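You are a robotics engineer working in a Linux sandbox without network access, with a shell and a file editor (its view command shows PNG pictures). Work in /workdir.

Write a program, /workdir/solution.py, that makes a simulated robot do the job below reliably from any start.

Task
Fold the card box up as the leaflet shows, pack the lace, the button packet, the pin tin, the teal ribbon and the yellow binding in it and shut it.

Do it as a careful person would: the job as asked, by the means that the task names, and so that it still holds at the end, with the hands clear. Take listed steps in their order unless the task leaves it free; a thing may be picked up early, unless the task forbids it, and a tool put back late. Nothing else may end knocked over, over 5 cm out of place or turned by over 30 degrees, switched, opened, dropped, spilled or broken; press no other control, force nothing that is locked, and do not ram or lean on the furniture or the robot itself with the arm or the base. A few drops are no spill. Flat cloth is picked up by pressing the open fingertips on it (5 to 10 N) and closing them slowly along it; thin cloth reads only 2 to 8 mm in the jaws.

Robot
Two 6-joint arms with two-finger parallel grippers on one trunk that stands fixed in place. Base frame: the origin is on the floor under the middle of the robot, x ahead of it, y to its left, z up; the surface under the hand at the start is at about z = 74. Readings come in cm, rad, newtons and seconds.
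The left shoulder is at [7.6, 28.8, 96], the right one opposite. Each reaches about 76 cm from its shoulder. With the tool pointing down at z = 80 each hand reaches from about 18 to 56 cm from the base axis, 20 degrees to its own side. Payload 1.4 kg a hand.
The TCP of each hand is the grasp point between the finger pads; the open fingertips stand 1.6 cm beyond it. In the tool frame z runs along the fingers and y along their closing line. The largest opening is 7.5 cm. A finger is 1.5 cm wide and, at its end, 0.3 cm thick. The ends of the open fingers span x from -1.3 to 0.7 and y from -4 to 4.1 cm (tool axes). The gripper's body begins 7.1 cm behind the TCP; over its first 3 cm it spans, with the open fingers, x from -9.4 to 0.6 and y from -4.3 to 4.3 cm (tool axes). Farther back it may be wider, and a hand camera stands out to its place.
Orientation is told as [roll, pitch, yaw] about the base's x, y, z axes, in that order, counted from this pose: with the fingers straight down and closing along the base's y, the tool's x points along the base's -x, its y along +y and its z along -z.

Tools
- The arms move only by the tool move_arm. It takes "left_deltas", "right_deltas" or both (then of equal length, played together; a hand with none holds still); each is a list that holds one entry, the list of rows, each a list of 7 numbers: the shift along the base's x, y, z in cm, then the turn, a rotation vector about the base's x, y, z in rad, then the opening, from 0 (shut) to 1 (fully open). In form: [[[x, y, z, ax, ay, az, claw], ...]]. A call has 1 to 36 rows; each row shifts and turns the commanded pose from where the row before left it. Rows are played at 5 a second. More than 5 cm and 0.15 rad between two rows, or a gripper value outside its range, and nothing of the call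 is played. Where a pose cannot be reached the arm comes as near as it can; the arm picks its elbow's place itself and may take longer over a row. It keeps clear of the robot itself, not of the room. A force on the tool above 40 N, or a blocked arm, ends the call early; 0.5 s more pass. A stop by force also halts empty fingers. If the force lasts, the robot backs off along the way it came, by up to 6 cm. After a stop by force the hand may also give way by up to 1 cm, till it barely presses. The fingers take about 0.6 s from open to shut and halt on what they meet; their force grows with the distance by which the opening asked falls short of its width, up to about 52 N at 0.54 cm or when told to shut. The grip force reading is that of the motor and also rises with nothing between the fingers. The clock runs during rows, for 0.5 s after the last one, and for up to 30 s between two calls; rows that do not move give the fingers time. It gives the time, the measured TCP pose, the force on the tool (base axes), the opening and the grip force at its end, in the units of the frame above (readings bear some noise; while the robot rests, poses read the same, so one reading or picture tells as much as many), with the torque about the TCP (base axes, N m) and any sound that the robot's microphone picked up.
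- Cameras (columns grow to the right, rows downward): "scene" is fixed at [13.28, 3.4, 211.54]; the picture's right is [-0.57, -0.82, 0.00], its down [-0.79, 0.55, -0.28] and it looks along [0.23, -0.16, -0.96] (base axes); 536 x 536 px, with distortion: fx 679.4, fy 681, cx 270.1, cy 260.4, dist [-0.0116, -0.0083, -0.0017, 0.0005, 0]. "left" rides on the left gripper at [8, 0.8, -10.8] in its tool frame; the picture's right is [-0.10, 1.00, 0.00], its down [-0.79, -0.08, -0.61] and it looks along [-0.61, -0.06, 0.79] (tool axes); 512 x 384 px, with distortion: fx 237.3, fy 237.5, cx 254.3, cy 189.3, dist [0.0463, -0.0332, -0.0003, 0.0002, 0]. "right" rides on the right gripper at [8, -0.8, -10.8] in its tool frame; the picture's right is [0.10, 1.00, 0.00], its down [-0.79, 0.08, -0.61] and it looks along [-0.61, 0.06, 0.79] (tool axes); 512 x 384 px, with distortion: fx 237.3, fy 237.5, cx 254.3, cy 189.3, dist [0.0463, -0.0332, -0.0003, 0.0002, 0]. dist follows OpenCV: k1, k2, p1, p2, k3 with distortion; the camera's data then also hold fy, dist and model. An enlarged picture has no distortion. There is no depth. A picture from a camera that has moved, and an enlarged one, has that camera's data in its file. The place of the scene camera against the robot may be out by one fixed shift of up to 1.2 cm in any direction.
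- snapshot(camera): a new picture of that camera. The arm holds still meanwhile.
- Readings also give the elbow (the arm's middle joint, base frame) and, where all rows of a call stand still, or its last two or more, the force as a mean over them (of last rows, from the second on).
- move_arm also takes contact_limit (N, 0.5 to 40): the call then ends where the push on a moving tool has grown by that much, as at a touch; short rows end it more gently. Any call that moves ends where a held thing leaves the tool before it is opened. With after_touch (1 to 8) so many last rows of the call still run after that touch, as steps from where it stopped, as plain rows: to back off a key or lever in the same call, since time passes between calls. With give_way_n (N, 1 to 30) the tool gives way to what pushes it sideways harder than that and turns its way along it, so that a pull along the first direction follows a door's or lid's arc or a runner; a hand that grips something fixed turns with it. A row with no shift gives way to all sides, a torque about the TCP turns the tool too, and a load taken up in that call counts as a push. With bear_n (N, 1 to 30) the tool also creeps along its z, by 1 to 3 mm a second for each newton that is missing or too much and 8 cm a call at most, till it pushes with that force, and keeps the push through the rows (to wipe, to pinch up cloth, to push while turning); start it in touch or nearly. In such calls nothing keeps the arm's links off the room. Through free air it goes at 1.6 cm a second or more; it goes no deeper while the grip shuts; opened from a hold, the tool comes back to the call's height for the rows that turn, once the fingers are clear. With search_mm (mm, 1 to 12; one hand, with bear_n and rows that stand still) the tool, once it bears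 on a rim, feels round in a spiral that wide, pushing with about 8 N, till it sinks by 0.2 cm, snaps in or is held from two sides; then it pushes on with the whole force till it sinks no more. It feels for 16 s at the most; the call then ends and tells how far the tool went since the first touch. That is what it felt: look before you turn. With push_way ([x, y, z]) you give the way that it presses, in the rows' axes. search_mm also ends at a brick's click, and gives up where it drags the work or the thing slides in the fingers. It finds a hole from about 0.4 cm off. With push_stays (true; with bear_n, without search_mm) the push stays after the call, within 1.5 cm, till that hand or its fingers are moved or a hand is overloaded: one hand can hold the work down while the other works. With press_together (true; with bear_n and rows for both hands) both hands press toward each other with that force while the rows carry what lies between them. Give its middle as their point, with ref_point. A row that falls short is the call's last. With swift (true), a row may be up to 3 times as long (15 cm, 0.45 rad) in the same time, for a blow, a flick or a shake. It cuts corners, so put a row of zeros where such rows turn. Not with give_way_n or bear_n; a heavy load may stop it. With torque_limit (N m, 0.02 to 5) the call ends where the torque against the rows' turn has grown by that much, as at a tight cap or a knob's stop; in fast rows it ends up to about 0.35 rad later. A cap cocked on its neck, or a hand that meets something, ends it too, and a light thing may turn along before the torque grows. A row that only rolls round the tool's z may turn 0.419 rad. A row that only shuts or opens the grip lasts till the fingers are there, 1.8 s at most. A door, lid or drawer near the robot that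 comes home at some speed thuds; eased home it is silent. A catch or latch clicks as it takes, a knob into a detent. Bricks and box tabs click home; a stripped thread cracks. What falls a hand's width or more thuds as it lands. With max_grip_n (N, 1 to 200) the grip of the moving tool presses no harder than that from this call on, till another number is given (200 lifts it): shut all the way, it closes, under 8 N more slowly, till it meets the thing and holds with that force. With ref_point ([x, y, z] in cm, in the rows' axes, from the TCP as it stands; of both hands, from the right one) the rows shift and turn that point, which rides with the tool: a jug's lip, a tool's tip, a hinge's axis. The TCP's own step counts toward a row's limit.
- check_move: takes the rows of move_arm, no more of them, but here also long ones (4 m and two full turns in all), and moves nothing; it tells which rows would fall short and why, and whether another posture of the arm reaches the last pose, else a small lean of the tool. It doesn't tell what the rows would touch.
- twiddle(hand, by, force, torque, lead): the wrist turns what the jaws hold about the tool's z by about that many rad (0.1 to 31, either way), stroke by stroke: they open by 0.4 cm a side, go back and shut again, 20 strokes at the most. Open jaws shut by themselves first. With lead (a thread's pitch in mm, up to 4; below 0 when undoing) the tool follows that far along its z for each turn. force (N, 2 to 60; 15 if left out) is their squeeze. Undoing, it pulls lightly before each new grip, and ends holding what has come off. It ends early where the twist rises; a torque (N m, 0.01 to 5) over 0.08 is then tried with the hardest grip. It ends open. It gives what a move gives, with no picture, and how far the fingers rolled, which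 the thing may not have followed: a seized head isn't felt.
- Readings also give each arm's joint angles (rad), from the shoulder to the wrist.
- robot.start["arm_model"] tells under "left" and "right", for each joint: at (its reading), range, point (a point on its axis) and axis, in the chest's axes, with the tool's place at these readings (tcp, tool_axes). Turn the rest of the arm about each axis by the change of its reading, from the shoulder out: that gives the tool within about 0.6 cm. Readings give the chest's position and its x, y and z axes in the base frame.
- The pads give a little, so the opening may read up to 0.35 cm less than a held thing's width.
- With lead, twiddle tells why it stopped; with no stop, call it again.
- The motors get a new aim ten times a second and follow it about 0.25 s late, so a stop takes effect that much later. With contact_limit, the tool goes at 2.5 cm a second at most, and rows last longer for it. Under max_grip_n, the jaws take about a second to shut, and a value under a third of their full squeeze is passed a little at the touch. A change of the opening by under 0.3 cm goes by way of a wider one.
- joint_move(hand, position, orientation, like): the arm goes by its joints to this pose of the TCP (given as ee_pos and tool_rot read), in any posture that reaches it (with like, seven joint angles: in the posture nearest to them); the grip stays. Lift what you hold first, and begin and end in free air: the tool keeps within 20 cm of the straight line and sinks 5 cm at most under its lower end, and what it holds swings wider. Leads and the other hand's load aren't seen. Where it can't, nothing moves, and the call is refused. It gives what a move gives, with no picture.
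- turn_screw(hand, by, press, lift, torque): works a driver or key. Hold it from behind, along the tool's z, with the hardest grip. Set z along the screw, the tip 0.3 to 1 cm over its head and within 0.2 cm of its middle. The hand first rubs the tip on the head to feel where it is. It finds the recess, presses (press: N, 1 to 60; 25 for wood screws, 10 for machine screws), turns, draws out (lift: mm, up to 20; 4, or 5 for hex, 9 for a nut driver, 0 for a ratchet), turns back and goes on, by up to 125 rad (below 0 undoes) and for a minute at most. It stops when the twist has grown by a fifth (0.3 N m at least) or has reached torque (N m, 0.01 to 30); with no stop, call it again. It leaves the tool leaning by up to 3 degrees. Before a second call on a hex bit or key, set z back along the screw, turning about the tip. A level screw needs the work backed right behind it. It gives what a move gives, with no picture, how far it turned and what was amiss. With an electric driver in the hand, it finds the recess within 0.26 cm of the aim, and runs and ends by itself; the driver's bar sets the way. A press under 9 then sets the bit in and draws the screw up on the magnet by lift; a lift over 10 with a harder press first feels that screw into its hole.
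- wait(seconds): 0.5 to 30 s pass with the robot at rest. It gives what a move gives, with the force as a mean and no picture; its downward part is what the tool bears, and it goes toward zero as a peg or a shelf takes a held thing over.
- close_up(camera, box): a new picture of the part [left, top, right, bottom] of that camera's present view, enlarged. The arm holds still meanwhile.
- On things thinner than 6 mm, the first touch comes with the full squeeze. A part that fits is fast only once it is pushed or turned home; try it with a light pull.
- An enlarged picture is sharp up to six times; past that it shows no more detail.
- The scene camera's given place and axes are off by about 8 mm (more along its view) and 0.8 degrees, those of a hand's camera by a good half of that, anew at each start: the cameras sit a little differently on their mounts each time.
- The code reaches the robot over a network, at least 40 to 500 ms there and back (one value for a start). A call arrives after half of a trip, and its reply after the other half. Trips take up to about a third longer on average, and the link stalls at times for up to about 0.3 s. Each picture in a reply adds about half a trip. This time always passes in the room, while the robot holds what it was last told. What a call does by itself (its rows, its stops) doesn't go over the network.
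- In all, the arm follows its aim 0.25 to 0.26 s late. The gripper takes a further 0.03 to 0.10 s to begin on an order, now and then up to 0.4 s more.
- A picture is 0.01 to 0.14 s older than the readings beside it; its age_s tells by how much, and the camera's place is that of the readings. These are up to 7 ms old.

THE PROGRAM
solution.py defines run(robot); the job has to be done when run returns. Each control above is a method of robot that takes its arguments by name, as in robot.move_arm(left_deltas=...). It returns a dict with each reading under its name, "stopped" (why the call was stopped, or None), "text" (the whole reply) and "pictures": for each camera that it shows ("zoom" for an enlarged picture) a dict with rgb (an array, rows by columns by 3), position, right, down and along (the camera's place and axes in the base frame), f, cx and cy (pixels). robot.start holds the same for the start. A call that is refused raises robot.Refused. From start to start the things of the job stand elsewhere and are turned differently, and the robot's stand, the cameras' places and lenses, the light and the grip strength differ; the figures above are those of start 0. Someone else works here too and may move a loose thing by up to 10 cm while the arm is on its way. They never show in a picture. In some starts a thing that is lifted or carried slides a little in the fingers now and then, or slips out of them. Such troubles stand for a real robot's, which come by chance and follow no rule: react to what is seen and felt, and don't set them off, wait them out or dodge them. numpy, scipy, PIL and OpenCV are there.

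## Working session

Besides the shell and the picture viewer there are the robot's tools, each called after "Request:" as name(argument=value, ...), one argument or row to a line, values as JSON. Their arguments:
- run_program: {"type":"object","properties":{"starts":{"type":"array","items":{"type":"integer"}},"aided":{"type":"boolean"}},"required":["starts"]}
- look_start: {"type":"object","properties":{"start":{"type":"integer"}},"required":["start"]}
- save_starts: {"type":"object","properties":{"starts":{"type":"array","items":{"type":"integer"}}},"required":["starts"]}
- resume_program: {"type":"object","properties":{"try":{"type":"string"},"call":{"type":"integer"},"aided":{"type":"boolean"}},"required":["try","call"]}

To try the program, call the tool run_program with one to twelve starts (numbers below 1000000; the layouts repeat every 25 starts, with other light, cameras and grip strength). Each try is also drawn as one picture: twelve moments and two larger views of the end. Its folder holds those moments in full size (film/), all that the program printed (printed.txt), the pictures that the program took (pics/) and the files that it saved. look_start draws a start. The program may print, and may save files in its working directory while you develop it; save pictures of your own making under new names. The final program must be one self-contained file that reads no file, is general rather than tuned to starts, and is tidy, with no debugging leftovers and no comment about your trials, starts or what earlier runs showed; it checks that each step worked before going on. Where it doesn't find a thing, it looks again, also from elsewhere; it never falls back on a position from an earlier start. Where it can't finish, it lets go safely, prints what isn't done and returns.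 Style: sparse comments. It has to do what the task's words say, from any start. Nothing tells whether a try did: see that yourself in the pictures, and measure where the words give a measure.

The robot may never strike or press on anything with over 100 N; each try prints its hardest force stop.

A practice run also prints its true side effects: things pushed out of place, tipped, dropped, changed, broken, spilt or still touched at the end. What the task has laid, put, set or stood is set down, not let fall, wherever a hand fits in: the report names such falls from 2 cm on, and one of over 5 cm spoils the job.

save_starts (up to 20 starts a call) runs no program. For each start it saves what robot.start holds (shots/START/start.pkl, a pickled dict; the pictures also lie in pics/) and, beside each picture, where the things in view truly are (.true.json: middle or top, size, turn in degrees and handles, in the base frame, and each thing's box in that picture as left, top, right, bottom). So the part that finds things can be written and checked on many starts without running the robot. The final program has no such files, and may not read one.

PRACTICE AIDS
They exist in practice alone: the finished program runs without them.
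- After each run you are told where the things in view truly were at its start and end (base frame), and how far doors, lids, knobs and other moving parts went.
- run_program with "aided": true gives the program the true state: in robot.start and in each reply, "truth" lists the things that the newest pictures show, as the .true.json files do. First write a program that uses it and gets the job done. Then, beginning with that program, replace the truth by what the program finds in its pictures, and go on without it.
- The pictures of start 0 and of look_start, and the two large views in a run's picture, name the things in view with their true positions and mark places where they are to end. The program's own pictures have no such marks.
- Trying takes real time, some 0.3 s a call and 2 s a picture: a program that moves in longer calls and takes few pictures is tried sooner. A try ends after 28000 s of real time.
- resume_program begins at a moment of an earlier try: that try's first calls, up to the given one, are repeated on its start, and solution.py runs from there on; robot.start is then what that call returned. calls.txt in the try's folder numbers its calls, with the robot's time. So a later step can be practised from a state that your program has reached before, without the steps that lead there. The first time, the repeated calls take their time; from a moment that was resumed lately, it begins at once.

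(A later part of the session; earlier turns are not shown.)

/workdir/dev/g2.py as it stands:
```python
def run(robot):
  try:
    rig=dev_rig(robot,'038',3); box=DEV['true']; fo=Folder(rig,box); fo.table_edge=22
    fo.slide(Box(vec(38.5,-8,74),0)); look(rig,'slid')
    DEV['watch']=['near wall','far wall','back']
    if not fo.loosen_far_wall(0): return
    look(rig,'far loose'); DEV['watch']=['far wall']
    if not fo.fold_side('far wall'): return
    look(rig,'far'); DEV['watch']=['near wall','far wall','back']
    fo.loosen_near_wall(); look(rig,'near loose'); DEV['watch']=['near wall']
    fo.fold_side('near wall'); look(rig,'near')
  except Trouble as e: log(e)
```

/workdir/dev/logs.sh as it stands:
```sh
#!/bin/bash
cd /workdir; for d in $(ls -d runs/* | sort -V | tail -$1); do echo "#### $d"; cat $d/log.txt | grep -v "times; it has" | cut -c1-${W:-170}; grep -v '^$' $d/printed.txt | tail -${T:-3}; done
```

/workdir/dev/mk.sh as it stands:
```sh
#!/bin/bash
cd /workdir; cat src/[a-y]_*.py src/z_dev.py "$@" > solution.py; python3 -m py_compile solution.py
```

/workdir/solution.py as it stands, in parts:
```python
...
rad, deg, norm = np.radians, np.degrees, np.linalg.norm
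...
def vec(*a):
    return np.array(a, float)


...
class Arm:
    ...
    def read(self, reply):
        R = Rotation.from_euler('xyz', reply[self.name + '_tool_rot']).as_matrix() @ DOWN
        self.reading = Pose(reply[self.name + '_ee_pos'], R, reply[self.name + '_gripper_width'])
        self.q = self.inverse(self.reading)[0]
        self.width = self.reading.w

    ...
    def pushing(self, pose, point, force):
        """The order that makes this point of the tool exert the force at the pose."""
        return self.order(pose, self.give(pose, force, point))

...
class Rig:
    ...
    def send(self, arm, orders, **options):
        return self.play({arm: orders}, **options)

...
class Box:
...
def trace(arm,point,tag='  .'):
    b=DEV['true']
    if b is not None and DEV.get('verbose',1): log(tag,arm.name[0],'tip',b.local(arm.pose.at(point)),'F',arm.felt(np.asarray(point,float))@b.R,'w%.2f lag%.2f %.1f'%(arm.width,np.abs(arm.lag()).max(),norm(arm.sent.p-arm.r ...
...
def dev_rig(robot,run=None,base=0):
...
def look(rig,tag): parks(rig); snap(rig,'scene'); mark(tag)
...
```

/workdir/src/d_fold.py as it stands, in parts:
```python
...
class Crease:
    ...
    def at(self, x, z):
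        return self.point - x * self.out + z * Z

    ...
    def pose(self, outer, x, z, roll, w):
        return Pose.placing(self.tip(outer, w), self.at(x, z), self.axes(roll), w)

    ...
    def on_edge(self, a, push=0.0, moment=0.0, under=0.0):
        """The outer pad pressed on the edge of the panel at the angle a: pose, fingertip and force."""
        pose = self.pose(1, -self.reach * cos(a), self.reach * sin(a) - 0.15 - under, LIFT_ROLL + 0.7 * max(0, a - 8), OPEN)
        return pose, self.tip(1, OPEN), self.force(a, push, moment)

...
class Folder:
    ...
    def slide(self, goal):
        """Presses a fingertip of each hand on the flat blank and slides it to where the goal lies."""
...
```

```bash
cd /workdir; cat src/a_arm.py src/b_box.py
```

```text
import itertools

import cv2
import numpy as np
from scipy.spatial.transform import Rotation

X, Y, Z = np.eye(3)
DOWN = np.diag([-1.0, 1.0, -1.0])
OPEN = 7.5
JOINT_STIFFNESS = np.array([8000.0, 8000, 8000, 1000, 1000, 1000])  # N cm per rad
rad, deg, norm = np.radians, np.degrees, np.linalg.norm


class Trouble(Exception):
    pass


def vec(*a):
    return np.array(a, float)


def unit(v):
    return np.asarray(v, float) / norm(v)


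def sin(a):
    return np.sin(rad(a))


def cos(a):
    return np.cos(rad(a))


def wrap(a, period=360):
    return (a + period / 2) % period - period / 2


def rot(v):
    return cv2.Rodrigues(np.asarray(v, float))[0]


def turn(axis, angle):
    return rot(np.asarray(axis, float) * rad(angle))


def rotvec(R):
    return Rotation.from_matrix(R).as_rotvec()


def heading(a):
    return vec(cos(a), sin(a), 0)


def bearing(v):
    return deg(np.arctan2(v[1], v[0]))


def attitude(camera, toward=0.0, lean=0.0):
    """Fingers down, the camera on the side `camera`, the wrist then leaned over to the side `toward`."""
    return turn(np.cross(Z, heading(toward)), lean) @ turn(Z, camera - 180) @ DOWN


class Pose:
    """TCP place, tool axes and the opening in cm."""

    def __init__(self, p, R, w=0.0):
        self.p, self.R, self.w = np.asarray(p, float), R, w

    @classmethod
    def placing(cls, point, at, R, w=0.0):
        return cls(at - R @ point, R, w)

    def at(self, point):
        return self.p + np.asarray(point, float) @ self.R.T

    def shifted(self, d):
        return Pose(self.p + d, self.R, self.w)

    def opened(self, w):
        return Pose(self.p, self.R, w)

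    def toward(self, other, t):
        return Pose(self.p + t * (other.p - self.p), rot(t * rotvec(other.R @ self.R.T)) @ self.R,
                    self.w + t * (other.w - self.w))


def finger_points(w, depths=(0.0, 1.5, 3.0)):
    """Corners of both fingers' cross sections at these distances from their ends, in the tool frame."""
    return np.array([(x, s * (w / 2 + y), 1.6 - d) for d in depths for s in (-1, 1)
                     for x in (0.6, -0.5 - d) for y in (0, 0.3 + 0.34 * d)])


def finger_section(R, height, w=0.0):
    """The fingers' level cross section this high above their ends, as offsets from the TCP."""
    low, high = finger_points(w, [0]) @ R.T, finger_points(w, [1]) @ R.T
    return low + (high - low) * ((1.6 * R[2, 2] + height - low[:, 2]) / (high - low)[:, 2])[:, None]


def hand_bulk(pose):
    y = pose.w / 2
    return (pose.at([(0, y, 0), (0, -y, 0), (-2, y, -4), (-2, -y, -4), (-4.4, 0, -9.5), (-4.4, 0, -16), (3, 0, -12),
                     (8, 0, -11.5)]), vec(1.5, 1.5, 3.2, 3.2, 6.2, 5, 1.5, 2.6))


class Arm:
    def __init__(self, name, start):
        self.name, self.sign = name, 1.0 if name == 'right' else -1.0
        model, chest = start['arm_model'][name], np.array(start['chest position'])
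        self.live = [0, 1, 3, 4, 5, 6]
        self.home, self.limits = np.array(model['at'])[self.live], np.array(model['range'])[self.live]
        self.points = np.array(model['point'])[self.live] + chest
        self.axes = np.array([unit(model['axis'][i]) for i in self.live])
        self.tcp = np.array(model['tcp']) + chest
        self.tool = Rotation.from_matrix(np.array(model['tool_axes']).T).as_matrix()
        tcp, _, pts, _ = self.forward(np.zeros(6))
        self.foot = vec(*pts[0, :2], pts[1, 2])
        self.offset, self.upper = pts[1, 0] - pts[0, 0], pts[2, 2] - pts[1, 2]
        fore = pts[3] - pts[2]
        self.fore, self.crank = norm(fore[::2]), np.arctan2(-fore[0], fore[2])
        self.wrist = pts[4, 2] - pts[3, 2]
        self.hand = vec(tcp[0] - pts[5, 0], 0, abs(tcp[1] - pts[0, 1]))
        self.error = np.zeros(6)  # true joint angles less their readings
        self.read(start)
        self.sent = self.reading

    def read(self, reply):
        R = Rotation.from_euler('xyz', reply[self.name + '_tool_rot']).as_matrix() @ DOWN
        self.reading = Pose(reply[self.name + '_ee_pos'], R, reply[self.name + '_gripper_width'])
        self.q = self.inverse(self.reading)[0]
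        self.width = self.reading.w

    def forward(self, q):
        R, t, pts, axes = np.eye(3), np.zeros(3), [], []
        for p, a, d in zip(self.points, self.axes, q - self.home):
            pts.append(R @ p + t)
            axes.append(R @ a)
            S = rot(a * d)
            t, R = t + R @ (p - S @ p), R @ S
        return R @ self.tcp + t, R @ self.tool, np.array(pts), np.array(axes)

    def inverse(self, pose):
        """Joint angles for a pose, and how far (about cm) it is from the arm's limits."""
        z = pose.R[:, 2]
        w = pose.p - pose.R @ self.hand - self.foot
        azimuth = np.arctan2(w[1], w[0])
        out = vec(np.cos(azimuth), np.sin(azimuth), 0)
        pitch = np.arctan2(z @ out, z[2]) % (2 * np.pi)
        r, up = w @ out - self.offset - self.wrist * np.sin(pitch), w[2] - self.wrist * np.cos(pitch)
        d, a, b = np.hypot(r, up), self.upper, self.fore
        bend = np.arccos(np.clip((d * d - a * a - b * b) / (2 * a * b), -1, 1))
        q2, q3 = np.arctan2(r, up) - np.arctan2(b * np.sin(bend), a + b * np.cos(bend)), bend + self.crank
        x0 = np.cos(pitch) * out - np.sin(pitch) * Z
        swing = np.arccos(np.clip(self.sign * (z[1] * out[0] - z[0] * out[1]), -1, 1))
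        roll = self.sign * np.arctan2(-x0 @ pose.R[:, 1], x0 @ pose.R[:, 0])
        q = vec(self.sign * azimuth, q2, q3, pitch - q2 - q3, swing, roll)
        return q, min(a + b - d, 20 * np.minimum(q - self.limits[:, 0], self.limits[:, 1] - q).min())

    def slack(self, pose):
        """How far (about cm) the pose is from the arm's limits and from the robot's body."""
        centres, radii = hand_bulk(pose)
        plate = norm(np.maximum(0, centres[:, ::2] - (15, 85)), axis=1)
        shoulder = np.hypot(norm(centres[:, :2] - self.foot[:2], axis=1) - 7.5, np.maximum(0, centres[:, 2] - 103))
        return min(self.inverse(pose)[1], 1 + (np.minimum(plate, shoulder) - radii).min())

    def posed(self, q, w):
        return Pose(*self.forward(q)[:2], w)

    @property
    def pose(self):
        return self.posed(self.q + self.error, self.width)

    def give(self, pose, force, point):
        """How far the soft joints yield while this point of the tool exerts the force."""
        _, _, pts, axes = self.forward(self.inverse(pose)[0])
        return np.cross(axes, pose.at(point) - pts) @ force / JOINT_STIFFNESS

    def lag(self):
        return self.inverse(self.sent)[0] - self.q

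    def felt(self, point):
        """The force that this point of the tool exerts, judged by the joints' lag."""
        p, R, pts, axes = self.forward(self.q)
        root = np.sqrt(JOINT_STIFFNESS)
        return np.linalg.lstsq(np.cross(axes, p + R @ point - pts) / root[:, None], self.lag() * root, rcond=None)[0]

    def order(self, pose, give=0.0):
        """The command that brings the hand to the pose; one too far ahead would count as a blocked arm."""
        q = self.inverse(pose)[0] - self.error
        if np.any(give):
            here, ahead = self.posed(q, 0), self.posed(q + give, 0)
            q = q + give / max(1, np.abs(give).max() / 0.3, norm(ahead.p - here.p) / 10.3,
                               norm(rotvec(ahead.R @ here.R.T)) / 0.37)
        return self.posed(q, pose.w)

    def step_to(self, order):
        row = [*(order.p - self.sent.p), *rotvec(order.R @ self.sent.R.T), np.clip(order.w / OPEN, 0, 1)]
        self.sent = order
        return [float(a) for a in row]

    def pushing(self, pose, point, force):
        """The order that makes this point of the tool exert the force at the pose."""
        return self.order(pose, self.give(pose, force, point))

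    def bulk(self, pose):
        """Spheres round the hand and forearm: centres and radii."""
        _, _, pts, axes = self.forward(self.inverse(pose)[0])
        centres, radii = hand_bulk(pose)
        return np.vstack([centres, np.linspace(pts[3], pts[2], 4)]), np.r_[radii, 5, 4.2, 4.2, 4.2]

    def sweep(self, steps):
        """The bulk at each step (pose, point, force), both where the hand is and where it is told to be."""
        bulks = [self.bulk(p) for pose, point, force in steps for p in (pose, self.pushing(pose, point, force))]
        return np.vstack([b[0] for b in bulks]), np.concatenate([b[1] for b in bulks])


def gap(a, b):
    return (norm(a[0][:, None] - b[0], axis=2) - a[1][:, None] - b[1]).min()


class Rig:
    def __init__(self, robot):
        self.robot, self.reply = robot, robot.start
        self.left, self.right = self.arms = Arm('left', robot.start), Arm('right', robot.start)

    def other(self, arm):
        return self.left if arm is self.right else self.right

    def note(self, reply):
        if 'left_ee_pos' in reply:
            self.reply = reply
            for arm in self.arms:
                arm.read(reply)
        return reply

    def play(self, paths, step=2.0, swing=0.12, hold=0, snap=False, **options):
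        """Plays straight lines through each arm's orders; False if the robot stopped or fell short."""
        rows, last = [], [arm.sent for arm in paths]
        for goals in zip(*paths.values()):
            n = max(1, *(int(np.ceil(max(norm(b.p - a.p) / step, norm(rotvec(b.R @ a.R.T)) / swing))) for a, b in zip(last, goals)))
            rows += [[a.toward(b, (k + 1) / n) for a, b in zip(last, goals)] for k in range(n)]
            last = goals
        if snap:
            rows = [[pose.opened(end.w) for pose, end in zip(row, last)] for row in rows]
        rows += [last] * hold
        for i in range(0, len(rows), 36):
            deltas = {arm.name + '_deltas': [[arm.step_to(row[k]) for row in rows[i:i + 36]]] for k, arm in enumerate(paths)}
            reply = self.note(self.robot.move_arm(**deltas, **options))
            if reply['stopped'] or 'as far as' in reply['text']:
                for arm in self.arms if reply['stopped'] else paths:
                    arm.sent = arm.reading.opened(arm.sent.w)
                return False
        return True

    def send(self, arm, orders, **options):
        return self.play({arm: orders}, **options)

    def go(self, arm, *poses, **options):
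        return self.send(arm, [arm.order(p) for p in poses], **options)

    def travel(self, arm, goal, height):
        """Rises to the height, goes by the joints to above the goal and comes down to it."""
        def above(pose):
            return pose.shifted(Z * max(0, height - pose.at(finger_points(pose.w))[:, 2].min()))
        here = arm.pose.opened(arm.sent.w)
        qa, qb = arm.inverse(above(here))[0], arm.inverse(above(goal))[0]
        n = int(np.abs(qb - qa).max() / 0.2) + 1
        way = [above(arm.posed(qa + (qb - qa) * k / n, goal.w if k else here.w)) for k in range(n + 1)]
        return self.go(arm, *way, goal, step=3.5, swing=0.14, snap=True)

    def settle(self, arm, pose, rounds=2):
        """Takes up the joints' friction, so that the hand truly stands at the pose."""
        for _ in range(rounds):
            if norm(arm.pose.p - pose.p) < 0.15:
                break
            self.send(arm, [arm.order(pose, 0.8 * arm.lag())])

    def touch(self, arm, pose, point, depth=1.8):
        """Lowers the hand until it bears lightly on what lies under the point; gives the pose there."""
        self.go(arm, pose.shifted(0.5 * Z), step=1.0)
        for down in np.arange(0.3, depth, 0.45):
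            before = arm.pose.at(point)[2]
            self.go(arm, pose.shifted(-down * Z), step=0.4)
            if before - arm.pose.at(point)[2] < 0.15:
                break
        return arm.pose.opened(pose.w)

    def bear(self, arm, pose, point, force, **options):
        return self.send(arm, [arm.pushing(pose, point, force)], step=0.8, swing=0.05, **options)

    def let_up(self, arm, by=3.0):
        here = arm.pose.opened(arm.sent.w)
        self.go(arm, here.shifted(0.5 * Z), here.shifted(by * Z), step=1.2, swing=0.06)

    def follow(self, arm, steps, gain=0.5):
        """Leads the hand through (pose, point, expected force), making up for what it falls behind.
        False if it is stopped, or overshoots because nothing resists."""
        extra = np.zeros(6)
        for pose, point, force in steps:
            give = arm.give(pose, force, point)
            if not self.send(arm, [arm.order(pose, give + extra)], step=1.0, swing=0.06):
                return False
            trace(arm, point)
            if (arm.pose.at(point) - pose.at(point)) @ force > 2.0 * norm(force):
                return False
            extra += gain * (arm.lag() - give - extra)
        return True


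THICK = 0.3


def mirrored(half):
    return half + [(-u, v) for u, v in half[::-1]]


def blank():
    """name: parent, a point on the crease, the way out from it, outline; (u, v) in cm from the base's middle."""
    panels = {
        'base': (None, (0, 0), (1, 0), mirrored([(9.15, -8.15), (9.15, 8.15)])),
        'front': ('base', (0, -8.15), (0, -1), mirrored([(9.2, -12.96), (9.2, -8.15)])),
        'top': ('front', (0, -12.96), (0, -1), mirrored([(8.8, -13.63), (8.8, -12.96)])),
        'inner': ('top', (0, -13.63), (0, -1), mirrored([(3.3, -18.15), (3.55, -18.45), (6.55, -18.45),
                                                         (6.8, -18.15), (8.6, -18.15), (8.8, -13.63)])),
        'back': ('base', (0, 8.15), (0, 1), mirrored([(9.15, 8.15), (9.15, 12.96)])),
        'lid': ('back', (0, 12.96), (0, 1), mirrored([(8.7, 12.96), (8.7, 28.25)])),
        'flap': ('lid', (0, 28.25), (0, 1), mirrored([(8.1, 28.25), (7.05, 32.2)])),
    }
    for name, s in (('near', -1), ('far', 1)):
        def side(points):
            return [(s * u, v) for u, v in points[::s]]
        wall = name + ' wall'
        panels[wall] = ('base', (9.15 * s, 0), (s, 0), side([(9.15, -7.85), (13.95, -7.85), (13.95, 7.85), (9.15, 7.85)]))
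        panels[name + ' front ear'] = (wall, (9.35 * s, -7.83), (0, -1), side(
            [(9.35, -13.75), (12.75, -13.75), (13.75, -11.75), (13.75, -7.83), (9.35, -7.83)]))
        panels[name + ' back ear'] = (wall, (9.35 * s, 7.83), (0, 1), side(
            [(9.35, 7.83), (13.75, 7.83), (13.75, 11.3), (12.75, 13.3), (9.35, 13.3)]))
        panels[name + ' wing'] = ('lid', (8.7 * s, 20.6), (s, 0), side(
            [(8.7, 13.6), (9.4, 13.7), (10.2, 14.2), (11.2, 15.3), (12.0, 16.6), (12.65, 18.0), (12.65, 26.0), (8.7, 27.5)]))
    return panels


PANELS = blank()


class Box:
    def __init__(self, origin, yaw):
        self.origin, self.yaw = np.asarray(origin, float), yaw
        self.angle = dict.fromkeys(PANELS, 0.0)

    @property
    def R(self):
        return turn(Z, self.yaw)

    def at(self, u, v, z=0.0):
        return self.origin + self.R @ (u, v, z)

    def local(self, p):
        return (p - self.origin) @ self.R

    def frame(self, name, angles=None):
        """R, t that take the flat blank's (u, v, height over the card's middle) to where this panel is."""
        parent, hinge, out, _ = PANELS[name]
        if parent is None:
            return self.R, self.origin + Z * THICK / 2
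        R, t = self.frame(parent, angles)
        S = turn(np.cross((*out, 0), Z), (angles or {}).get(name, self.angle[name]))
        hinge = vec(*hinge, 0)
        return R @ S, t + R @ (hinge - S @ hinge)

    def crease(self, name):
        """A point on the panel's crease, the way the unfolded panel points, and the way it first moves."""
        parent, hinge, out, _ = PANELS[name]
        R, t = self.frame(parent)
        return R @ (*hinge, 0) + t, R @ (*out, 0), R @ Z

    def clearance(self, points, skip=()):
        """How far these points stay from the panels that stand up."""
        least = 9.0
        for name, (_, _, _, outline) in PANELS.items():
            R, t = self.frame(name)
            outline = np.c_[outline, np.zeros(len(outline))]
            if name not in skip and (outline @ R[2] + t[2]).max() > self.origin[2] + 1:
                p = (points - t) @ R
                least = min(least, norm(p - np.clip(p, outline.min(0), outline.max(0)), axis=1).min())
        return least
```

```bash
cd /workdir; cat src/d_fold.py
```

```text
HOLD_FORCE = 24.0
LIFT_GAP, LIFT_ROLL = 3.5, -12.0


def lowest(R, y=0.0):
    """The corner of a fingertip that comes lowest."""
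    return vec(0.55 * np.clip(-R[2, 0] / 0.1, -1, 1), y, 1.6)


def hand_points(pose):
    return pose.at(finger_points(pose.w, np.arange(0, 8, 0.7)))


class Crease:
    """A crease that lies on the table, seen along it: x runs inward from it, z up. The edge to be lifted lies
    `reach` outside it, or, where that is negative, on the other side."""

    def __init__(self, box, name, along, camera, lean, reach, lead=15):
        point, out, _ = box.crease(name)
        self.out, self.reach = out * np.sign(reach), abs(reach)
        self.axis = np.cross(self.out, Z)
        self.point, self.camera, self.lean, self.lead = point + along * self.axis, camera, lean, lead

    def at(self, x, z):
        return self.point - x * self.out + z * Z

    def axes(self, roll):
        """Fingers closing across the crease; a positive roll lifts the outer one."""
        side = bearing(self.camera * self.axis) - self.camera * np.clip(self.lean / 2, -6, 6)
        return turn(self.axis, roll) @ attitude(side, side, self.lean)

    def tip(self, outer, w):
        R = self.axes(0)
        return lowest(R, outer * np.sign(R[:, 1] @ self.out) * w / 2)

    def pose(self, outer, x, z, roll, w):
        return Pose.placing(self.tip(outer, w), self.at(x, z), self.axes(roll), w)

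    def force(self, a, push, moment):
        """A push along the panel at the angle a, and what it takes to give this moment."""
        return (moment / self.reach * (Z * cos(a) - self.out * sin(a))) - push * (self.out * cos(a) + Z * sin(a))

    def on_edge(self, a, push=0.0, moment=0.0, under=0.0):
        """The outer pad pressed on the edge of the panel at the angle a: pose, fingertip and force."""
        pose = self.pose(1, -self.reach * cos(a), self.reach * sin(a) - 0.15 - under, LIFT_ROLL + 0.7 * max(0, a - 8), OPEN)
        return pose, self.tip(1, OPEN), self.force(a, push, moment)

    def arc(self, a, under=0.0):
        """The outer finger behind the panel at the angle a."""
        r = self.reach - np.interp(a, [25, 45, 75, 110, 140], [0, 0.4, 1.3, 1.4, 0.9])
        r -= max(0, self.reach - 5) * np.interp(a, [0, 60], [0, 0.22])
        x, z = -r * cos(a) - 0.15 * sin(a), max(-0.15 - under, r * sin(a) - np.interp(a, [25, 45, 75], [0.7 + under, 0.7, 0]))
        w = np.interp(a, [20, 60], [OPEN, LIFT_GAP])
        moment = np.interp(a, [0, 12, 30, 60, 130, 160], [0, 19, 17, 18, 24, 40]) * self.reach / (self.reach - 0.5)
        return (self.pose(1, x, z, np.interp(a, [50, 110], [-self.lead, 0]), w), self.tip(1, w),
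                self.force(a, np.interp(a, [25, 60], [22 / self.reach, 0]), moment))


class Folder:
    def __init__(self, rig, box):
        self.rig, self.box = rig, box

    def holds(self, arm, spots, force=HOLD_FORCE, boxes=None):
        """Ways to pin the card down with the shut fingers: (merit, pose)."""
        ways = []
        for spot in spots:
            home = bearing(arm.foot - spot)
            for camera, (toward, lean) in itertools.product((-70, -35, 0, 35, 70), [(0, 0), *itertools.product((-90, -45, 0, 45), (14, 28))]):
                R = attitude(home + arm.sign * camera, home - arm.sign * toward, lean)
                pose = Pose.placing(lowest(R), spot, R)
                slack = arm.slack(pose)
                if slack > 1 and all(box.clearance(hand_points(pose)) > 1 for box in boxes or [self.box]):
                    ways.append((min(slack, 4) / 2 - lean / 15 - abs(camera) / 100, pose))
        return ways

    def pair(self, works, spots, line=None, force=HOLD_FORCE):
        """The best of the works (merit, arm, key steps, plan), with a hold for the other hand."""
        best, holds = None, {}
        rated = []
        for merit, arm, steps, plan in works:
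            slack = min(arm.slack(step[0]) for step in steps)
            if slack > 0.8:
                rated.append((merit + min(4, slack) / 2, arm, steps, plan))
        for merit, arm, steps, plan in sorted(rated, key=lambda w: -w[0])[:30]:
            holder = self.rig.other(arm)
            if holder not in holds:
                holds[holder] = [(m, pose, holder.sweep([(pose, lowest(pose.R), -force * Z)])) for m, pose in self.holds(holder, spots)]
            swept = arm.sweep(steps)
            for m, pose, bulk in holds[holder]:
                room = gap(swept, bulk)
                off = 0 if line is None else abs((pose.p - steps[0][0].p) @ line)
                total = merit + m + min(room, 4) - off * off / 60
                if room > 0 and (best is None or total > best[0]):
                    best = total, arm, plan, pose, room
        if best is None:
            raise Trouble('the hands cannot both reach the box')
        log('pair', best[1].name, best[2] if isinstance(best[2], tuple) else '', 'hold', self.box.local(best[3].p), best[3].R[:, 2], 'room %.1f merit %.1f' % (best[4], best[0]))
        return best[1:4]

    def pin(self, arm, pose, force=HOLD_FORCE):
        point = lowest(pose.R)
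        self.rig.travel(arm, pose.shifted(2 * Z), self.box.origin[2] + 8)
        self.rig.bear(arm, self.rig.touch(arm, pose, point), point, -force * Z)

    def plan_fold(self, name, reach, lead, places, spots, keys):
        works = []
        for arm, along, camera, lean in itertools.product(self.rig.arms, places, (-1, 1), (-20, -10, 10, 20, 30)):
            c = Crease(self.box, name, along, camera, lean, reach, lead)
            works.append((-abs(lean - 8) / 12, arm, keys(c), (along, camera, lean, reach, lead)))
        return self.pair(works, spots, c.axis)

    def slide(self, goal):
        """Presses a fingertip of each hand on the flat blank and slides it to where the goal lies."""
        rig, box = self.rig, self.box
        n = int(max(norm(goal.origin - box.origin) / 2, abs(goal.yaw - box.yaw) / 5)) + 2
        way = [Box(box.origin + t * (goal.origin - box.origin), box.yaw + t * (goal.yaw - box.yaw)) for t in np.linspace(0, 1, n)]
        paths = {}
        for arm, v in ((rig.left, 21), (rig.right, -6)):
            ways = []
            for u, lean in itertools.product((-6, -3, 0, 3, 6), (0, 12, 24)):
                home = bearing(arm.foot - box.at(u, v))
                R = attitude(home, home, lean)
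                poses = [Pose.placing(lowest(R), b.at(u, v, THICK), turn(Z, b.yaw - box.yaw) @ R) for b in way]
                inside = min(poses[0].p[0], poses[-1].p[0]) - self.table_edge
                ways.append((min(4, inside - 2, arm.slack(poses[0]), arm.slack(poses[-1])) - lean / 20 - abs(u) / 10, poses))
            paths[arm] = max(ways, key=lambda w: w[0])[1]
        for arm, poses in paths.items():
            rig.travel(arm, poses[0].shifted(2 * Z), box.origin[2] + 6)
            level = rig.touch(arm, poses[0], lowest(poses[0].R)).p - poses[0].p
            paths[arm] = [pose.shifted(level) for pose in poses]
        pull = {arm: 3.5 * (poses[-1].p - poses[0].p) / max(2, norm(poses[-1].p - poses[0].p)) for arm, poses in paths.items()}
        rig.play({arm: [arm.pushing(poses[0], lowest(poses[0].R), -6 * Z)] +
                  [arm.pushing(pose, lowest(pose.R), pull[arm] - 6 * Z) for pose in poses] for arm, poses in paths.items()}, step=1.0, swing=0.06)
        for arm, poses in paths.items():
            log('slid', arm.pose.p - poses[-1].p)
        rig.play({arm: [arm.pushing(arm.pose, lowest(arm.pose.R), -4 * Z), arm.order(arm.pose.shifted(0.5 * Z)), arm.order(arm.pose.shifted(4 * Z))]
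                  for arm in paths}, step=1.0, swing=0.06)

    def find_level(self, arm, c, pose, tip, height):
        """Brings the finger down on the table beside the panel, and sets the crease's height by it."""
        start = pose.shifted(1.3 * c.out)
        self.rig.travel(arm, start.shifted(2 * Z), self.box.origin[2] + height)
        c.point = c.point + Z * (self.rig.touch(arm, start, tip).at(tip)[2] - start.at(tip)[2] + 0.08)
        trace(arm, tip, 'touch')

    def lever(self, arm, c, moment, to, under=0.0, push=8.0):
        """Presses the outer pad on the edge and takes it up till the crease gives; False if the edge slips off."""
        rig, (edge, tip, _) = self.rig, c.on_edge(0, under=under)
        if under:
            rig.travel(arm, edge.shifted(1.3 * c.out + 3 * Z), self.box.origin[2] + 3)
            rig.go(arm, edge.shifted(1.3 * c.out), step=1.0)
        else:
            self.find_level(arm, c, edge, tip, 3)
            edge = c.on_edge(0)[0]
        down = 0 if under else 5
        rig.send(arm, [arm.pushing(edge, tip, -f * c.out - down * Z) for f in (0, push)], step=0.8, swing=0.05)
        trace(arm, tip, 'slide')
        found = (arm.pose.at(tip) - edge.at(tip)) @ c.out
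        held = abs(found) < 1.2
        if held:
            c.point = c.point + found * c.out
            rig.send(arm, [arm.pushing(*c.on_edge(a, push, moment * min(1, a / 15), under)) for a in np.linspace(0, to, 7)], step=1.5, swing=0.08)
            trace(arm, tip, 'up')
            held = norm(arm.pose.at(tip) - c.on_edge(to, under=under)[0].at(tip)) < 2.5
        if held:
            rig.send(arm, [arm.pushing(*c.on_edge(*step, under)) for step in ((0.6 * to, push, moment / 2), (5, 5, 0), (4, -2, 0))], step=1.5, swing=0.08)
            trace(arm, tip, 'down')
        rig.let_up(arm, 2)
        return held

    def bend(self, arm, c, rest, to, under=0.0):
        """Gets the outer pad under the panel's edge, pushes it over to the angle, and lets it back gently."""
        rig, (first, tip, _) = self.rig, c.arc(0, under)
        if under:
            rig.travel(arm, first.shifted(1.3 * c.out + 3 * Z), self.box.origin[2] + 3)
            rig.go(arm, first.shifted(1.3 * c.out), step=1.0)
        else:
            self.find_level(arm, c, first, tip, 3)
        rig.send(arm, [arm.pushing(c.arc(0, under)[0], tip, -f * c.out - (0 if under else 2) * Z) for f in (1, 5)], step=0.8, swing=0.05)
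        trace(arm, tip, 'slide')
        angles = [a for a in (10, 17, 25, 35, 45, 60, 75, 90, 105, 120, 133, 145, 155, 165) if rest < a < to - 3] + [to] * 3
        if not rig.follow(arm, [c.arc(a, under) for a in angles]):
            rig.let_up(arm, 2)
            return False
        rig.go(arm, *[c.arc(a)[0] for a in np.linspace(to - 15, 0.7 * to - 35, 5)], step=1.2)
        rig.let_up(arm, 4)
        return True

    def set_up(self, arm, pose, hold, force=HOLD_FORCE):
        """Brings the working hand over its place and pins the card with the other."""
        self.rig.travel(arm, pose.shifted(6 * Z), self.box.origin[2] + 8)
        self.pin(self.rig.other(arm), hold, force)

    def loosen_far_wall(self, under):
        box = self.box
        arm, plan, hold = self.plan_fold('far wall', -23.1, 0, (-4, 0, 4), [box.at(10.8, v, THICK) for v in (-4, 0, 4)],
                                         lambda c: [c.on_edge(0, -2), c.on_edge(0, 8), c.on_edge(32, 8, 40)])
        c = Crease(box, 'far wall', *plan)
        self.set_up(arm, c.on_edge(0)[0], hold)
        held = self.lever(arm, c, 40, 32, under)
        self.rig.let_up(self.rig.other(arm), 7)
        return held

    def fold_side(self, name, under=0.0, to=160):
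        box, s = self.box, -1 if name.startswith('near') else 1
        spots = [box.at(s * u, v, THICK) for u in (-6, -3, 0, 3) for v in (-5, 0, 5)]
        spots = [p for p in spots if p[0] > self.table_edge + 2]
        arm, plan, hold = self.plan_fold(name, 4.8, 14, (-5, 0, 5), spots, lambda c: [
            (c.arc(0)[0].shifted(1.3 * c.out), Z, 0 * Z), *(c.arc(a) for a in (10, 50, 90, 125, to))])
        c = Crease(box, name, *plan)
        self.set_up(arm, c.arc(0)[0], hold)
        done = self.bend(arm, c, 5, to, under)
        self.rig.let_up(self.rig.other(arm), 7)
        return done

    def grip_wall(self, name, along, camera, lean, w, box=None):
        return Crease(box or self.box, name, along, camera, lean, 4.8).pose(0, 0, 2.2, 0, w)

    def loosen_near_wall(self, to=34):
        """Pins the near wall and tips the blank up by the far one."""
        rig, box = self.rig, self.box
        hinge, out, _ = box.crease('near wall')

        def tipped(pose, a):
            S = turn(np.cross(Z, out), a)
            return Pose(hinge + S @ (pose.p - hinge), S @ pose.R, pose.w), 0 * Z, S @ Z * 2.0 * (a > 0)
        works = []
        for arm, *plan in itertools.product(rig.arms, (-5, 0, 5), (-1, 1), (0, 12, 24)):
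            grip = self.grip_wall('far wall', *plan, 0)
            works.append((-plan[2] / 20 - abs(plan[0]) / 10, arm, [tipped(grip, a) for a in (0, to / 2, to)], tuple(plan)))
        arm, plan, hold = self.pair(works, [box.at(-10.7, v, THICK) for v in (-5, 0, 5)])
        grip = self.grip_wall('far wall', *plan, 3.5)
        self.set_up(arm, grip, hold, 20)
        rig.go(arm, grip, step=1.2)
        rig.settle(arm, grip)
        grip = arm.pose.opened(0)
        rig.send(arm, [arm.sent.opened(0)], hold=2)
        rig.send(arm, [arm.pushing(*tipped(grip, a)) for a in np.linspace(0, to, 6)], step=1.2, swing=0.06)
        trace(arm, 0 * Z, 'tipped')
        rig.go(arm, *[tipped(grip, a)[0] for a in np.linspace(to, 1, 5)], step=1.2, swing=0.06)
        rig.send(arm, [arm.sent.opened(3.5)], hold=1)
        rig.let_up(arm, 5)
        rig.let_up(rig.other(arm), 7)

    def ear_arc(self, name, R, angles):
        """Poses of the shut fingers that push the ear's upper edge to these angles."""
        hinge, out, normal = self.box.crease(name)
        up = np.cross(out, normal)
        hinge = hinge + 4.3 * up * np.sign(up[2])
        section = finger_section(R, 1.6)
        middle = section.mean(0)
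        poses = []
        for a in angles:
            n = normal * cos(a) - out * sin(a)
            at = hinge + 3.5 * (out * cos(a) + normal * sin(a)) - n * (THICK / 2 + ((section - middle) @ n).max())
            poses.append(Pose(at - middle, R))
        return poses

    def plan_ear(self, name, spots):
        works, (hinge, out, normal) = [], self.box.crease(name)
        pushes = np.array([normal * cos(a) - out * sin(a) for a in (30, 60, 90, 120, 150)]).T
        for arm in self.rig.arms:
            home = bearing(arm.foot - hinge)
            for camera, (toward, lean) in itertools.product(range(-100, 101, 25), [(0, 0), *itertools.product(range(0, 360, 45), (10, 20))]):
                R = attitude(home + camera, home + toward, lean)
                overhang = ((finger_section(R, 2) @ pushes).max(0) - (finger_section(R, 1) @ pushes).max(0)).max()
                if overhang < 0.7:
                    works.append((-lean / 30 - 8 * overhang, arm, [(pose, Z, 0 * Z) for pose in self.ear_arc(name, R, (-40, 45, 150))], R))
        return self.pair(works, spots)

    def tuck_ear(self, arm, name, R, to):
        rig, start = self.rig, self.box.angle[name] - 25
        poses = self.ear_arc(name, R, np.linspace(start, to, 9))
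        rig.travel(arm, poses[0], self.box.origin[2] + 7)
        rig.go(arm, *poses, step=1.0)
        rig.settle(arm, poses[-1])
        trace(arm, vec(0, 0, 1.6), 'ear')
        rig.go(arm, *self.ear_arc(name, R, np.linspace(to, to - 65, 4)), step=1.0)
        rig.let_up(arm, 4)

    def roll_steps(self, c):
        """The inner finger takes the inner wall over the top and down; the outer one comes down behind the front wall."""
        steps = []
        for x, z, w, roll, fx, fz in ((-7.6, 4.2, 6, -8, 0, 0), (-5.0, 6.0, 6, -8, 1.5, 1), (-2.4, 7.4, 6, -8, 2.5, 0.5), (0, 7.9, 6, -8, 3, 0),
                                      (1.6, 8.0, 6, -8, 5, -1.5), (3.0, 7.4, 6, -8, 4.5, -4), (4.0, 6.2, 6, -8, 2.5, -6),
                                      (4.4, 4.8, 6, -8, 0, -7), (3.9, 3.5, 4.4, -5, 0, -7), (3.0, 2.4, 3.2, -2, 2, -6),
                                      (1.9, 1.9, 2.0, 0, 4, -4), (1.0, 1.8, 0.9, 0, 5, -3)):
            steps.append((c.pose(-1, x, z, roll, w), c.tip(-1, w), fz * Z - fx * c.out))
        return steps
```

Request:
resume_program(
  try="038_start14",
  call=3,
  aided=true,
)

```text
start 14: the program ran to its end; ended at 57 s after 28 calls; force stops 0; side effects: none; picture: runs/044_start14/film.png
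truly, at the start (base frame, cm): card box middle [40.1, -4.6, 74.1], turned 10.0 degrees; lace middle [35.9, 34.5, 74.9], turned 166.0 degrees; card box inside top [40.1, -4.4, 74.3], turned 10.0 degrees; button packet middle [62.3, 33.9, 74.9], turned -16.0 degrees; pin tin middle [60.5, -25.9, 74.9], turned -12.0 degrees; teal ribbon middle [42.0, -30.7, 74.9], turned 151.0 degrees; yellow binding middle [49.5, -43.3, 74.9], turned 73.0 degrees; card box left back ear middle [26.9, 3.7, 74.1], turned to 0.0 degrees (shut 90.0, open 0.0); card box left lid wing middle [26.0, 14.1, 74.1], turned to 0.0 degrees (shut 90.0, open 0.0); card box back wall middle [38.2, 5.8, 74.1], turned to -0.0 degrees (shut 90.0, open 0.0); card box left side middle [28.7, -6.6, 74.1], turned to 0.0 degrees (shut 90.0, open 0.0); card box lid middle [36.4, 15.7, 74.1], turned to 0.0 degrees (shut 90.0, open 0.0); card box left front ear middle [30.6, -17.2, 74.1], turned to -0.0 degrees (shut 90.0, open 0.0); card box front wall middle [42.0, -15.0, 74.1], turned to -0.0 degrees (shut 90.0, open 0.0); card box wall top middle [42.5, -17.7, 74.1], turned to -0.0 degrees (shut 90.0, open 0.0); card box lid flap middle [34.7, 25.2, 74.1], turned to 0.0 degrees (shut 90.0, open 0.0)
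truly, at the end (base frame, cm): card box middle [38.9, -7.6, 74.2], turned 2.0 degrees; lace middle [35.9, 34.5, 74.9], turned 166.0 degrees; card box inside top [38.9, -7.4, 74.3], turned 2.0 degrees; button packet middle [62.3, 33.9, 74.9], turned -16.0 degrees; pin tin middle [60.5, -25.9, 74.9], turned -12.0 degrees; teal ribbon middle [42.0, -30.7, 74.9], turned 151.0 degrees; yellow binding middle [49.5, -43.3, 74.9], turned 73.0 degrees; card box right side middle [50.5, -7.2, 74.2], turned to 0.0 degrees (shut 90.0, open 0.0); card box right front ear middle [50.8, -18.0, 74.2], turned to 0.1 degrees (shut 90.0, open 0.0); card box front wall middle [39.2, -18.1, 74.2], turned to 0.0 degrees (shut 90.0, open 0.0); card box wall top middle [39.3, -20.9, 74.2], turned to -0.0 degrees (shut 90.0, open 0.0); card box inner wall middle [39.4, -23.6, 74.2], turned to -0.0 degrees (shut 90.0, open 0.0); card box back wall middle [38.6, 3.0, 74.2], turned to -0.0 degrees (shut 90.0, open 0.0); card box left side middle [27.4, -7.9, 74.2], turned to -0.0 degrees (shut 90.0, open 0.0); card box right back ear middle [50.2, 3.3, 74.2], turned to 0.1 degrees (shut 90.0, open 0.0); card box left back ear middle [27.1, 2.6, 74.2], turned to 0.1 degrees (shut 90.0, open 0.0)
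truly, parts that move: card box left back ear turns from 90 (shut) to 0 (open) degrees: 0 at the start, 0 to 0.1 on the way, 0.1 at the end; card box left lid wing turns from 90 (shut) to 0 (open) degrees: 0 at the start, 0 to 0.2 on the way, 0.2 at the end; card box back wall turns from 90 (shut) to 0 (open) degrees: -0 at the start, -0 to -0 on the way, -0 at the end; card box left side turns from 90 (shut) to 0 (open) degrees: 0 at the start, 0 to 0.1 on the way, -0 at the end; card box lid turns from 90 (shut) to 0 (open) degrees: 0 at the start, 0 to 0 on the way, 0 at the end; card box left front ear turns from 90 (shut) to 0 (open) degrees: -0 at the start, -0 to -0 on the way, 0 at the end; card box front wall turns from 90 (shut) to 0 (open) degrees: -0 at the start, -0 to -0 on the way, 0 at the end; card box wall top turns from 90 (shut) to 0 (open) degrees: -0 at the start, -0 to -0 on the way, -0 at the end
```

```bash
cd /workdir; dev/logs.sh 1
```

```text
#### runs/044_start14
slid [ 0.41 -0.54  0.  ]
slid [ 0.09 -0.26 -0.05]
== slid call 17 t28 (38.9 -7.7 2) 
pair left (4, 1, 10, -23.1, 0) hold [10.99 -4.53  1.9 ] [ 0.18  0.44 -0.88] room 3.8 merit 4.7
touch l tip [-15.31   4.24   0.4 ] F [ 0.92 -1.17 -6.7 ] w7.44 lag0.03 1.1 (39.0 -7.7 3) nW0 fW-0 B-0
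slide l tip [-14.67   4.3    0.47] F [ 9.12 -0.13 -5.5 ] w7.51 lag0.15 4.7 (39.0 -7.7 3) nW0 fW-0 B-0
up l tip [-6.18  3.39 12.13] F [ 0.15 -0.14 -0.34] w7.44 lag0.01 0.2 (39.1 -7.6 2) nW-0 fW-0 B-0
```

```bash
cd /workdir; cat runs/035_start14/log.txt | head -40; grep -n "def meet_edge" -A22 runs/035_start14/solution.py; grep -n "def run" -A40 runs/035_start14/solution.py
```

```text
pair right hold [11.07  0.77  1.75] [ 0.19 -0.43 -0.88] room 4.2 merit 6.0
(0, -1, 12, -23.1, 18)
== pinned call 8 t17 (40.1 -4.6 10) 
7
touch r tip [-14.96   0.07   0.02] F [ 1.81  0.86 -8.72] w4.99 lag0.03 0.8 (40.1 -4.6 10) nW-0 fW-0 B0 L0? fw0?
slide r tip [-13.88   0.03   0.11] F [ 6.77  0.19 -5.43] w5.02 lag0.12 4.0 (40.3 -4.6 10) nW-0 fW0 B0 L0? fw0?
== met call 13 t27 (40.3 -4.6 10) 
  . r tip [-13.78   0.04   0.17] F [ 7.31  0.15 -0.37] w5.05 lag0.14 5.8 (40.4 -4.6 10) nW-0 fW0 B0 L0? fw0?
  . r tip [-13.8    0.04   1.46] F [ 6.47 -0.14  2.86] w5.03 lag0.14 5.8 (40.5 -4.6 10 tilt(3, 74.6)) nW0 fW3 B1 L0? fw0?
  . r tip [-13.66   0.01   3.04] F [ 6.53 -0.11  2.71] w5.03 lag0.13 5.8 (40.5 -4.6 10 tilt(7, 75.2)) nW2 fW7 B2 L0? fw0?
  . r tip [-13.47   0.02   4.66] F [ 6.85 -0.01  1.94] w5.03 lag0.13 5.8 (40.6 -4.6 10 tilt(11, 75.8)) nW3 fW10 B3 L0? fw0?
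  . r tip [-13.2    0.     6.43] F [ 7.08  0.27 -0.38] w5.03 lag0.14 5.5 (40.8 -4.6 10 tilt(15, 76.5)) nW4 fW15 B4 L0? fw0?
  . r tip [-12.91   0.12   8.05] F [ 7.08  0.27 -1.62] w5.03 lag0.15 5.4 (41.0 -4.5 11 tilt(19, 77.2)) nW5 fW19 B5 L0? fw0?
  . r tip [-12.47   0.12   9.75] F [ 6.91  0.28 -1.5 ] w5.03 lag0.15 5.2 (41.3 -4.5 11 tilt(24, 77.8)) nW5 fW23 B7 L0? fw0?
  . r tip [-11.93   0.13  11.36] F [ 6.83  0.26 -1.34] w5.03 lag0.14 5.2 (41.6 -4.5 11 tilt(28, 78.5)) nW5 fW28 B8 L0? fw0?
  . r tip [-11.27   0.03  13.  ] F [ 6.68  0.38 -1.84] w5.03 lag0.15 5.0 (42.0 -4.4 11 tilt(33, 79.1)) nW6 fW32 B10 L0? fw0?
  . r tip [-4.39  0.7  13.98] F [ 1.19 -0.06 -1.05] w4.97 lag0.03 0.9 (40.5 -4.6 11 tilt(1, 74.4)) nW0 fW1 B0 L0? fw1
NOTE ['2.60 times; it has an f, cx and cy of its own']
  . r tip [-6.08  0.98 11.31] F [-0.04 -0.06  0.85] w4.97 lag0.00 0.2 (40.5 -4.6 11 tilt(1, 74.4)) nW0 fW1 B0 L0? fw1?
  . r tip [-8.25  1.14  8.34] F [-0.65 -0.14  1.94] w4.97 lag0.01 0.3 (40.5 -4.6 11 tilt(1, 74.4)) nW0 fW1 B0 L0? fw1?
  . r tip [-11.2    0.9    5.93] F [-0.4  -0.26  1.45] w4.97 lag0.01 0.2 (40.5 -4.6 11 tilt(1, 74.4)) nW0 fW1 B0 L0? fw1?
  . r tip [-14.78  -0.18   4.54] F [-0.53  0.18  1.22] w4.97 lag0.01 0.2 (40.5 -4.6 11 tilt(1, 74.4)) nW0 fW1 B0 L0? fw1?
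NOTE ['2.60 times; it has an f, cx and cy of its own']
== propped call 29 t44 (40.5 -4.6 11 tilt(1, 74.4)) fW1 fw1?
488:    def meet_edge(self, arm, c, first):
489-        """Comes down beside the panel and slides along the table to its edge."""
490-        rig, (edge, tip, _) = self.rig, c.on_edge(0, 0)
491-        start = edge.shifted(1.2 * c.out)
492-        rig.travel(arm, start.shifted(2 * Z), self.box.origin[2] + (8 if first else 3))
493-        level = rig.touch(arm, start, tip).at(tip)[2] - start.at(tip)[2]
494-        trace(arm, tip, 'touch')
495-        edge = edge.shifted(level * Z)
496-        rig.send(arm, [arm.order(edge, arm.give(edge, -f * c.out - 5 * Z, tip)) for f in (0, 7)], step=0.8, swing=0.05)
497-        trace(arm, tip, 'slide')
498-        found = arm.pose.at(tip) - edge.at(tip)
499-        c.point = c.point + (level + found[2]) * Z + found @ c.out * c.out
500-
501-    def loosen(self, arm, c, angles):
502-        """Takes the edge of a flat panel up by friction until the crease gives, so that it stays off the table."""
503-        push, tip = 12.5, c.tip(1, 5)
504-        self.brace((push - 9) * c.out)
505-        held = self.rig.follow(arm, [c.on_edge(a, push) for a in angles])
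506-        if held:
507-            self.rig.send(arm, [arm.order(pose, arm.give(pose, force, tip)) for pose, tip, force in
508-                                (c.on_edge(angles[-1] - 8, 6, 0), c.on_edge(12, -2, 0))], step=1.0, swing=0.06)
509-        else:
510-            self.rig.let_up(arm, 1.5)
673:def run(robot):
674-    rig=dev_rig(robot); box=DEV['true']; fo=Folder(rig,box)
675-    parks(rig); DEV['watch']=['near wall','far wall','back','lid','far wing']
676-    arm,plan,hold=fo.plan_fold('far wall',-23.1,18,(-5,0,5),[box.at(10.8,v,.3) for v in (-5,0,5)],lambda c:[c.on_edge(0,0)[0].shifted(1.2*c.out+2*Z),c.on_edge(40,0)[0]]); log(plan)
677-    fo.pin(rig.other(arm),hold); mark('pinned')
678-    c=toe(Crease(box,'far wall',*plan)); log(c.toe)
679-    fo.meet_edge(arm,c,True); mark('met')
680-    for a in (0,4,8,12,16,20,25,30,35,40):
681-        pose,tip,force=c.on_edge(a,7.5,1.6)
682-        rig.send(arm,[arm.order(pose,arm.give(pose,force,tip))],step=1,swing=.06); trace(arm,tip)
683-    zoom(rig)
684-    for a,n,e in ((30,7,1),(20,6,.5),(14,3,0),(12,-2,0)):
685-        pose,tip,force=c.on_edge(a,n,e)
686-        rig.send(arm,[arm.order(pose,arm.give(pose,force,tip))],step=1,swing=.06); trace(arm,tip)
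687-    zoom(rig); mark('propped')
```

View /workdir/runs/044_start14/film.png

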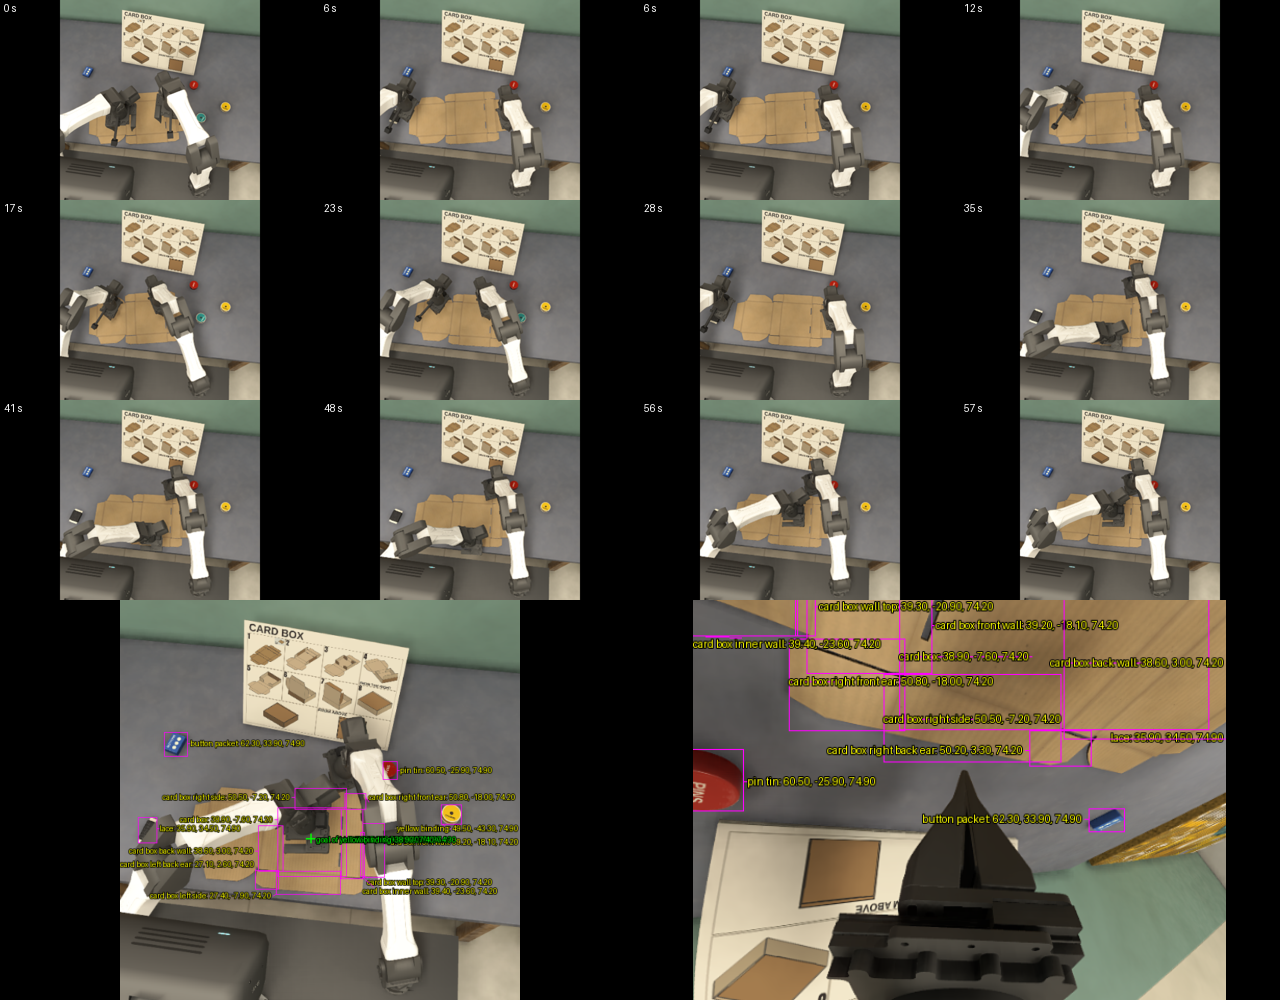

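```bash
cd /workdir; python3 - <<'E'
s=open('src/d_fold.py').read()
s=s.replace("""        down = 0 if under else 5
        rig.send(arm, [arm.pushing(edge, tip, -f * c.out - down * Z) for f in (0, push)], step=0.8, swing=0.05)
""","""        forces = ((0, 0), (push, 0)) if under else ((0, 4), (push, 4), (push + 1, 3), (push + 1, 2), (push, 1.2))
        rig.send(arm, [arm.pushing(edge, tip, -f * c.out - down * Z) for f, down in forces], step=0.8, swing=0.05, hold=1)
""")
s=s.replace("""            rig.send(arm, [arm.pushing(*c.on_edge(a, push, moment * min(1, a / 15), under)) for a in np.linspace(0, to, 7)], step=1.5, swing=0.08)
            trace(arm, tip, 'up')
            held = norm(arm.pose.at(tip) - c.on_edge(to, under=under)[0].at(tip)) < 2.5
""","""        for angles in np.linspace(0, to, 12).reshape(4, 3):
            if held:
                rig.send(arm, [arm.pushing(*c.on_edge(a, push, moment * min(1, a / 15), under)) for a in angles], step=1.0, swing=0.06)
                trace(arm, tip, 'up')
                held = norm(arm.pose.at(tip) - c.on_edge(angles[-1], under=under)[0].at(tip)) < 2.5
""")
open('src/d_fold.py','w').write(s)
s=open('dev/g2.py').read()
s=s.replace("""dev_rig(robot,'038',3)""","""dev_rig(robot,'044',17)""").replace("""    fo.slide(Box(vec(38.5,-8,74),0)); look(rig,'slid')\n""","")
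open('dev/g3.py','w').write(s)
E
dev/mk.sh dev/g3.py; tail -15 solution.py; sed -n 15,20p runs/044_start14/calls.txt | cut -c1-100
```

```text
    best=None
    for s in range(20):
        t=[t for t in json.load(open('/workdir/shots/%d/pics/000_scene.true.json'%s))['things'] if t['name']=='card box']
        if t and norm(vec(*t[0]['centre'][:2])-box.origin[:2])<.3: return s
def run(robot):
  try:
    rig=dev_rig(robot,'044',17); box=DEV['true']; fo=Folder(rig,box); fo.table_edge=22
    DEV['watch']=['near wall','far wall','back']
    if not fo.loosen_far_wall(0): return
    look(rig,'far loose'); DEV['watch']=['far wall']
    if not fo.fold_side('far wall'): return
    look(rig,'far'); DEV['watch']=['near wall','far wall','back']
    fo.loosen_near_wall(); look(rig,'near loose'); DEV['watch']=['near wall']
    fo.fold_side('near wall'); look(rig,'near')
  except Trouble as e: log(e)
15 25.4 s move_arm
16 27.9 s move_arm
17 28.0 s snapshot
18 32.0 s move_arm
19 34.8 s move_arm
20 36.0 s move_arm
```

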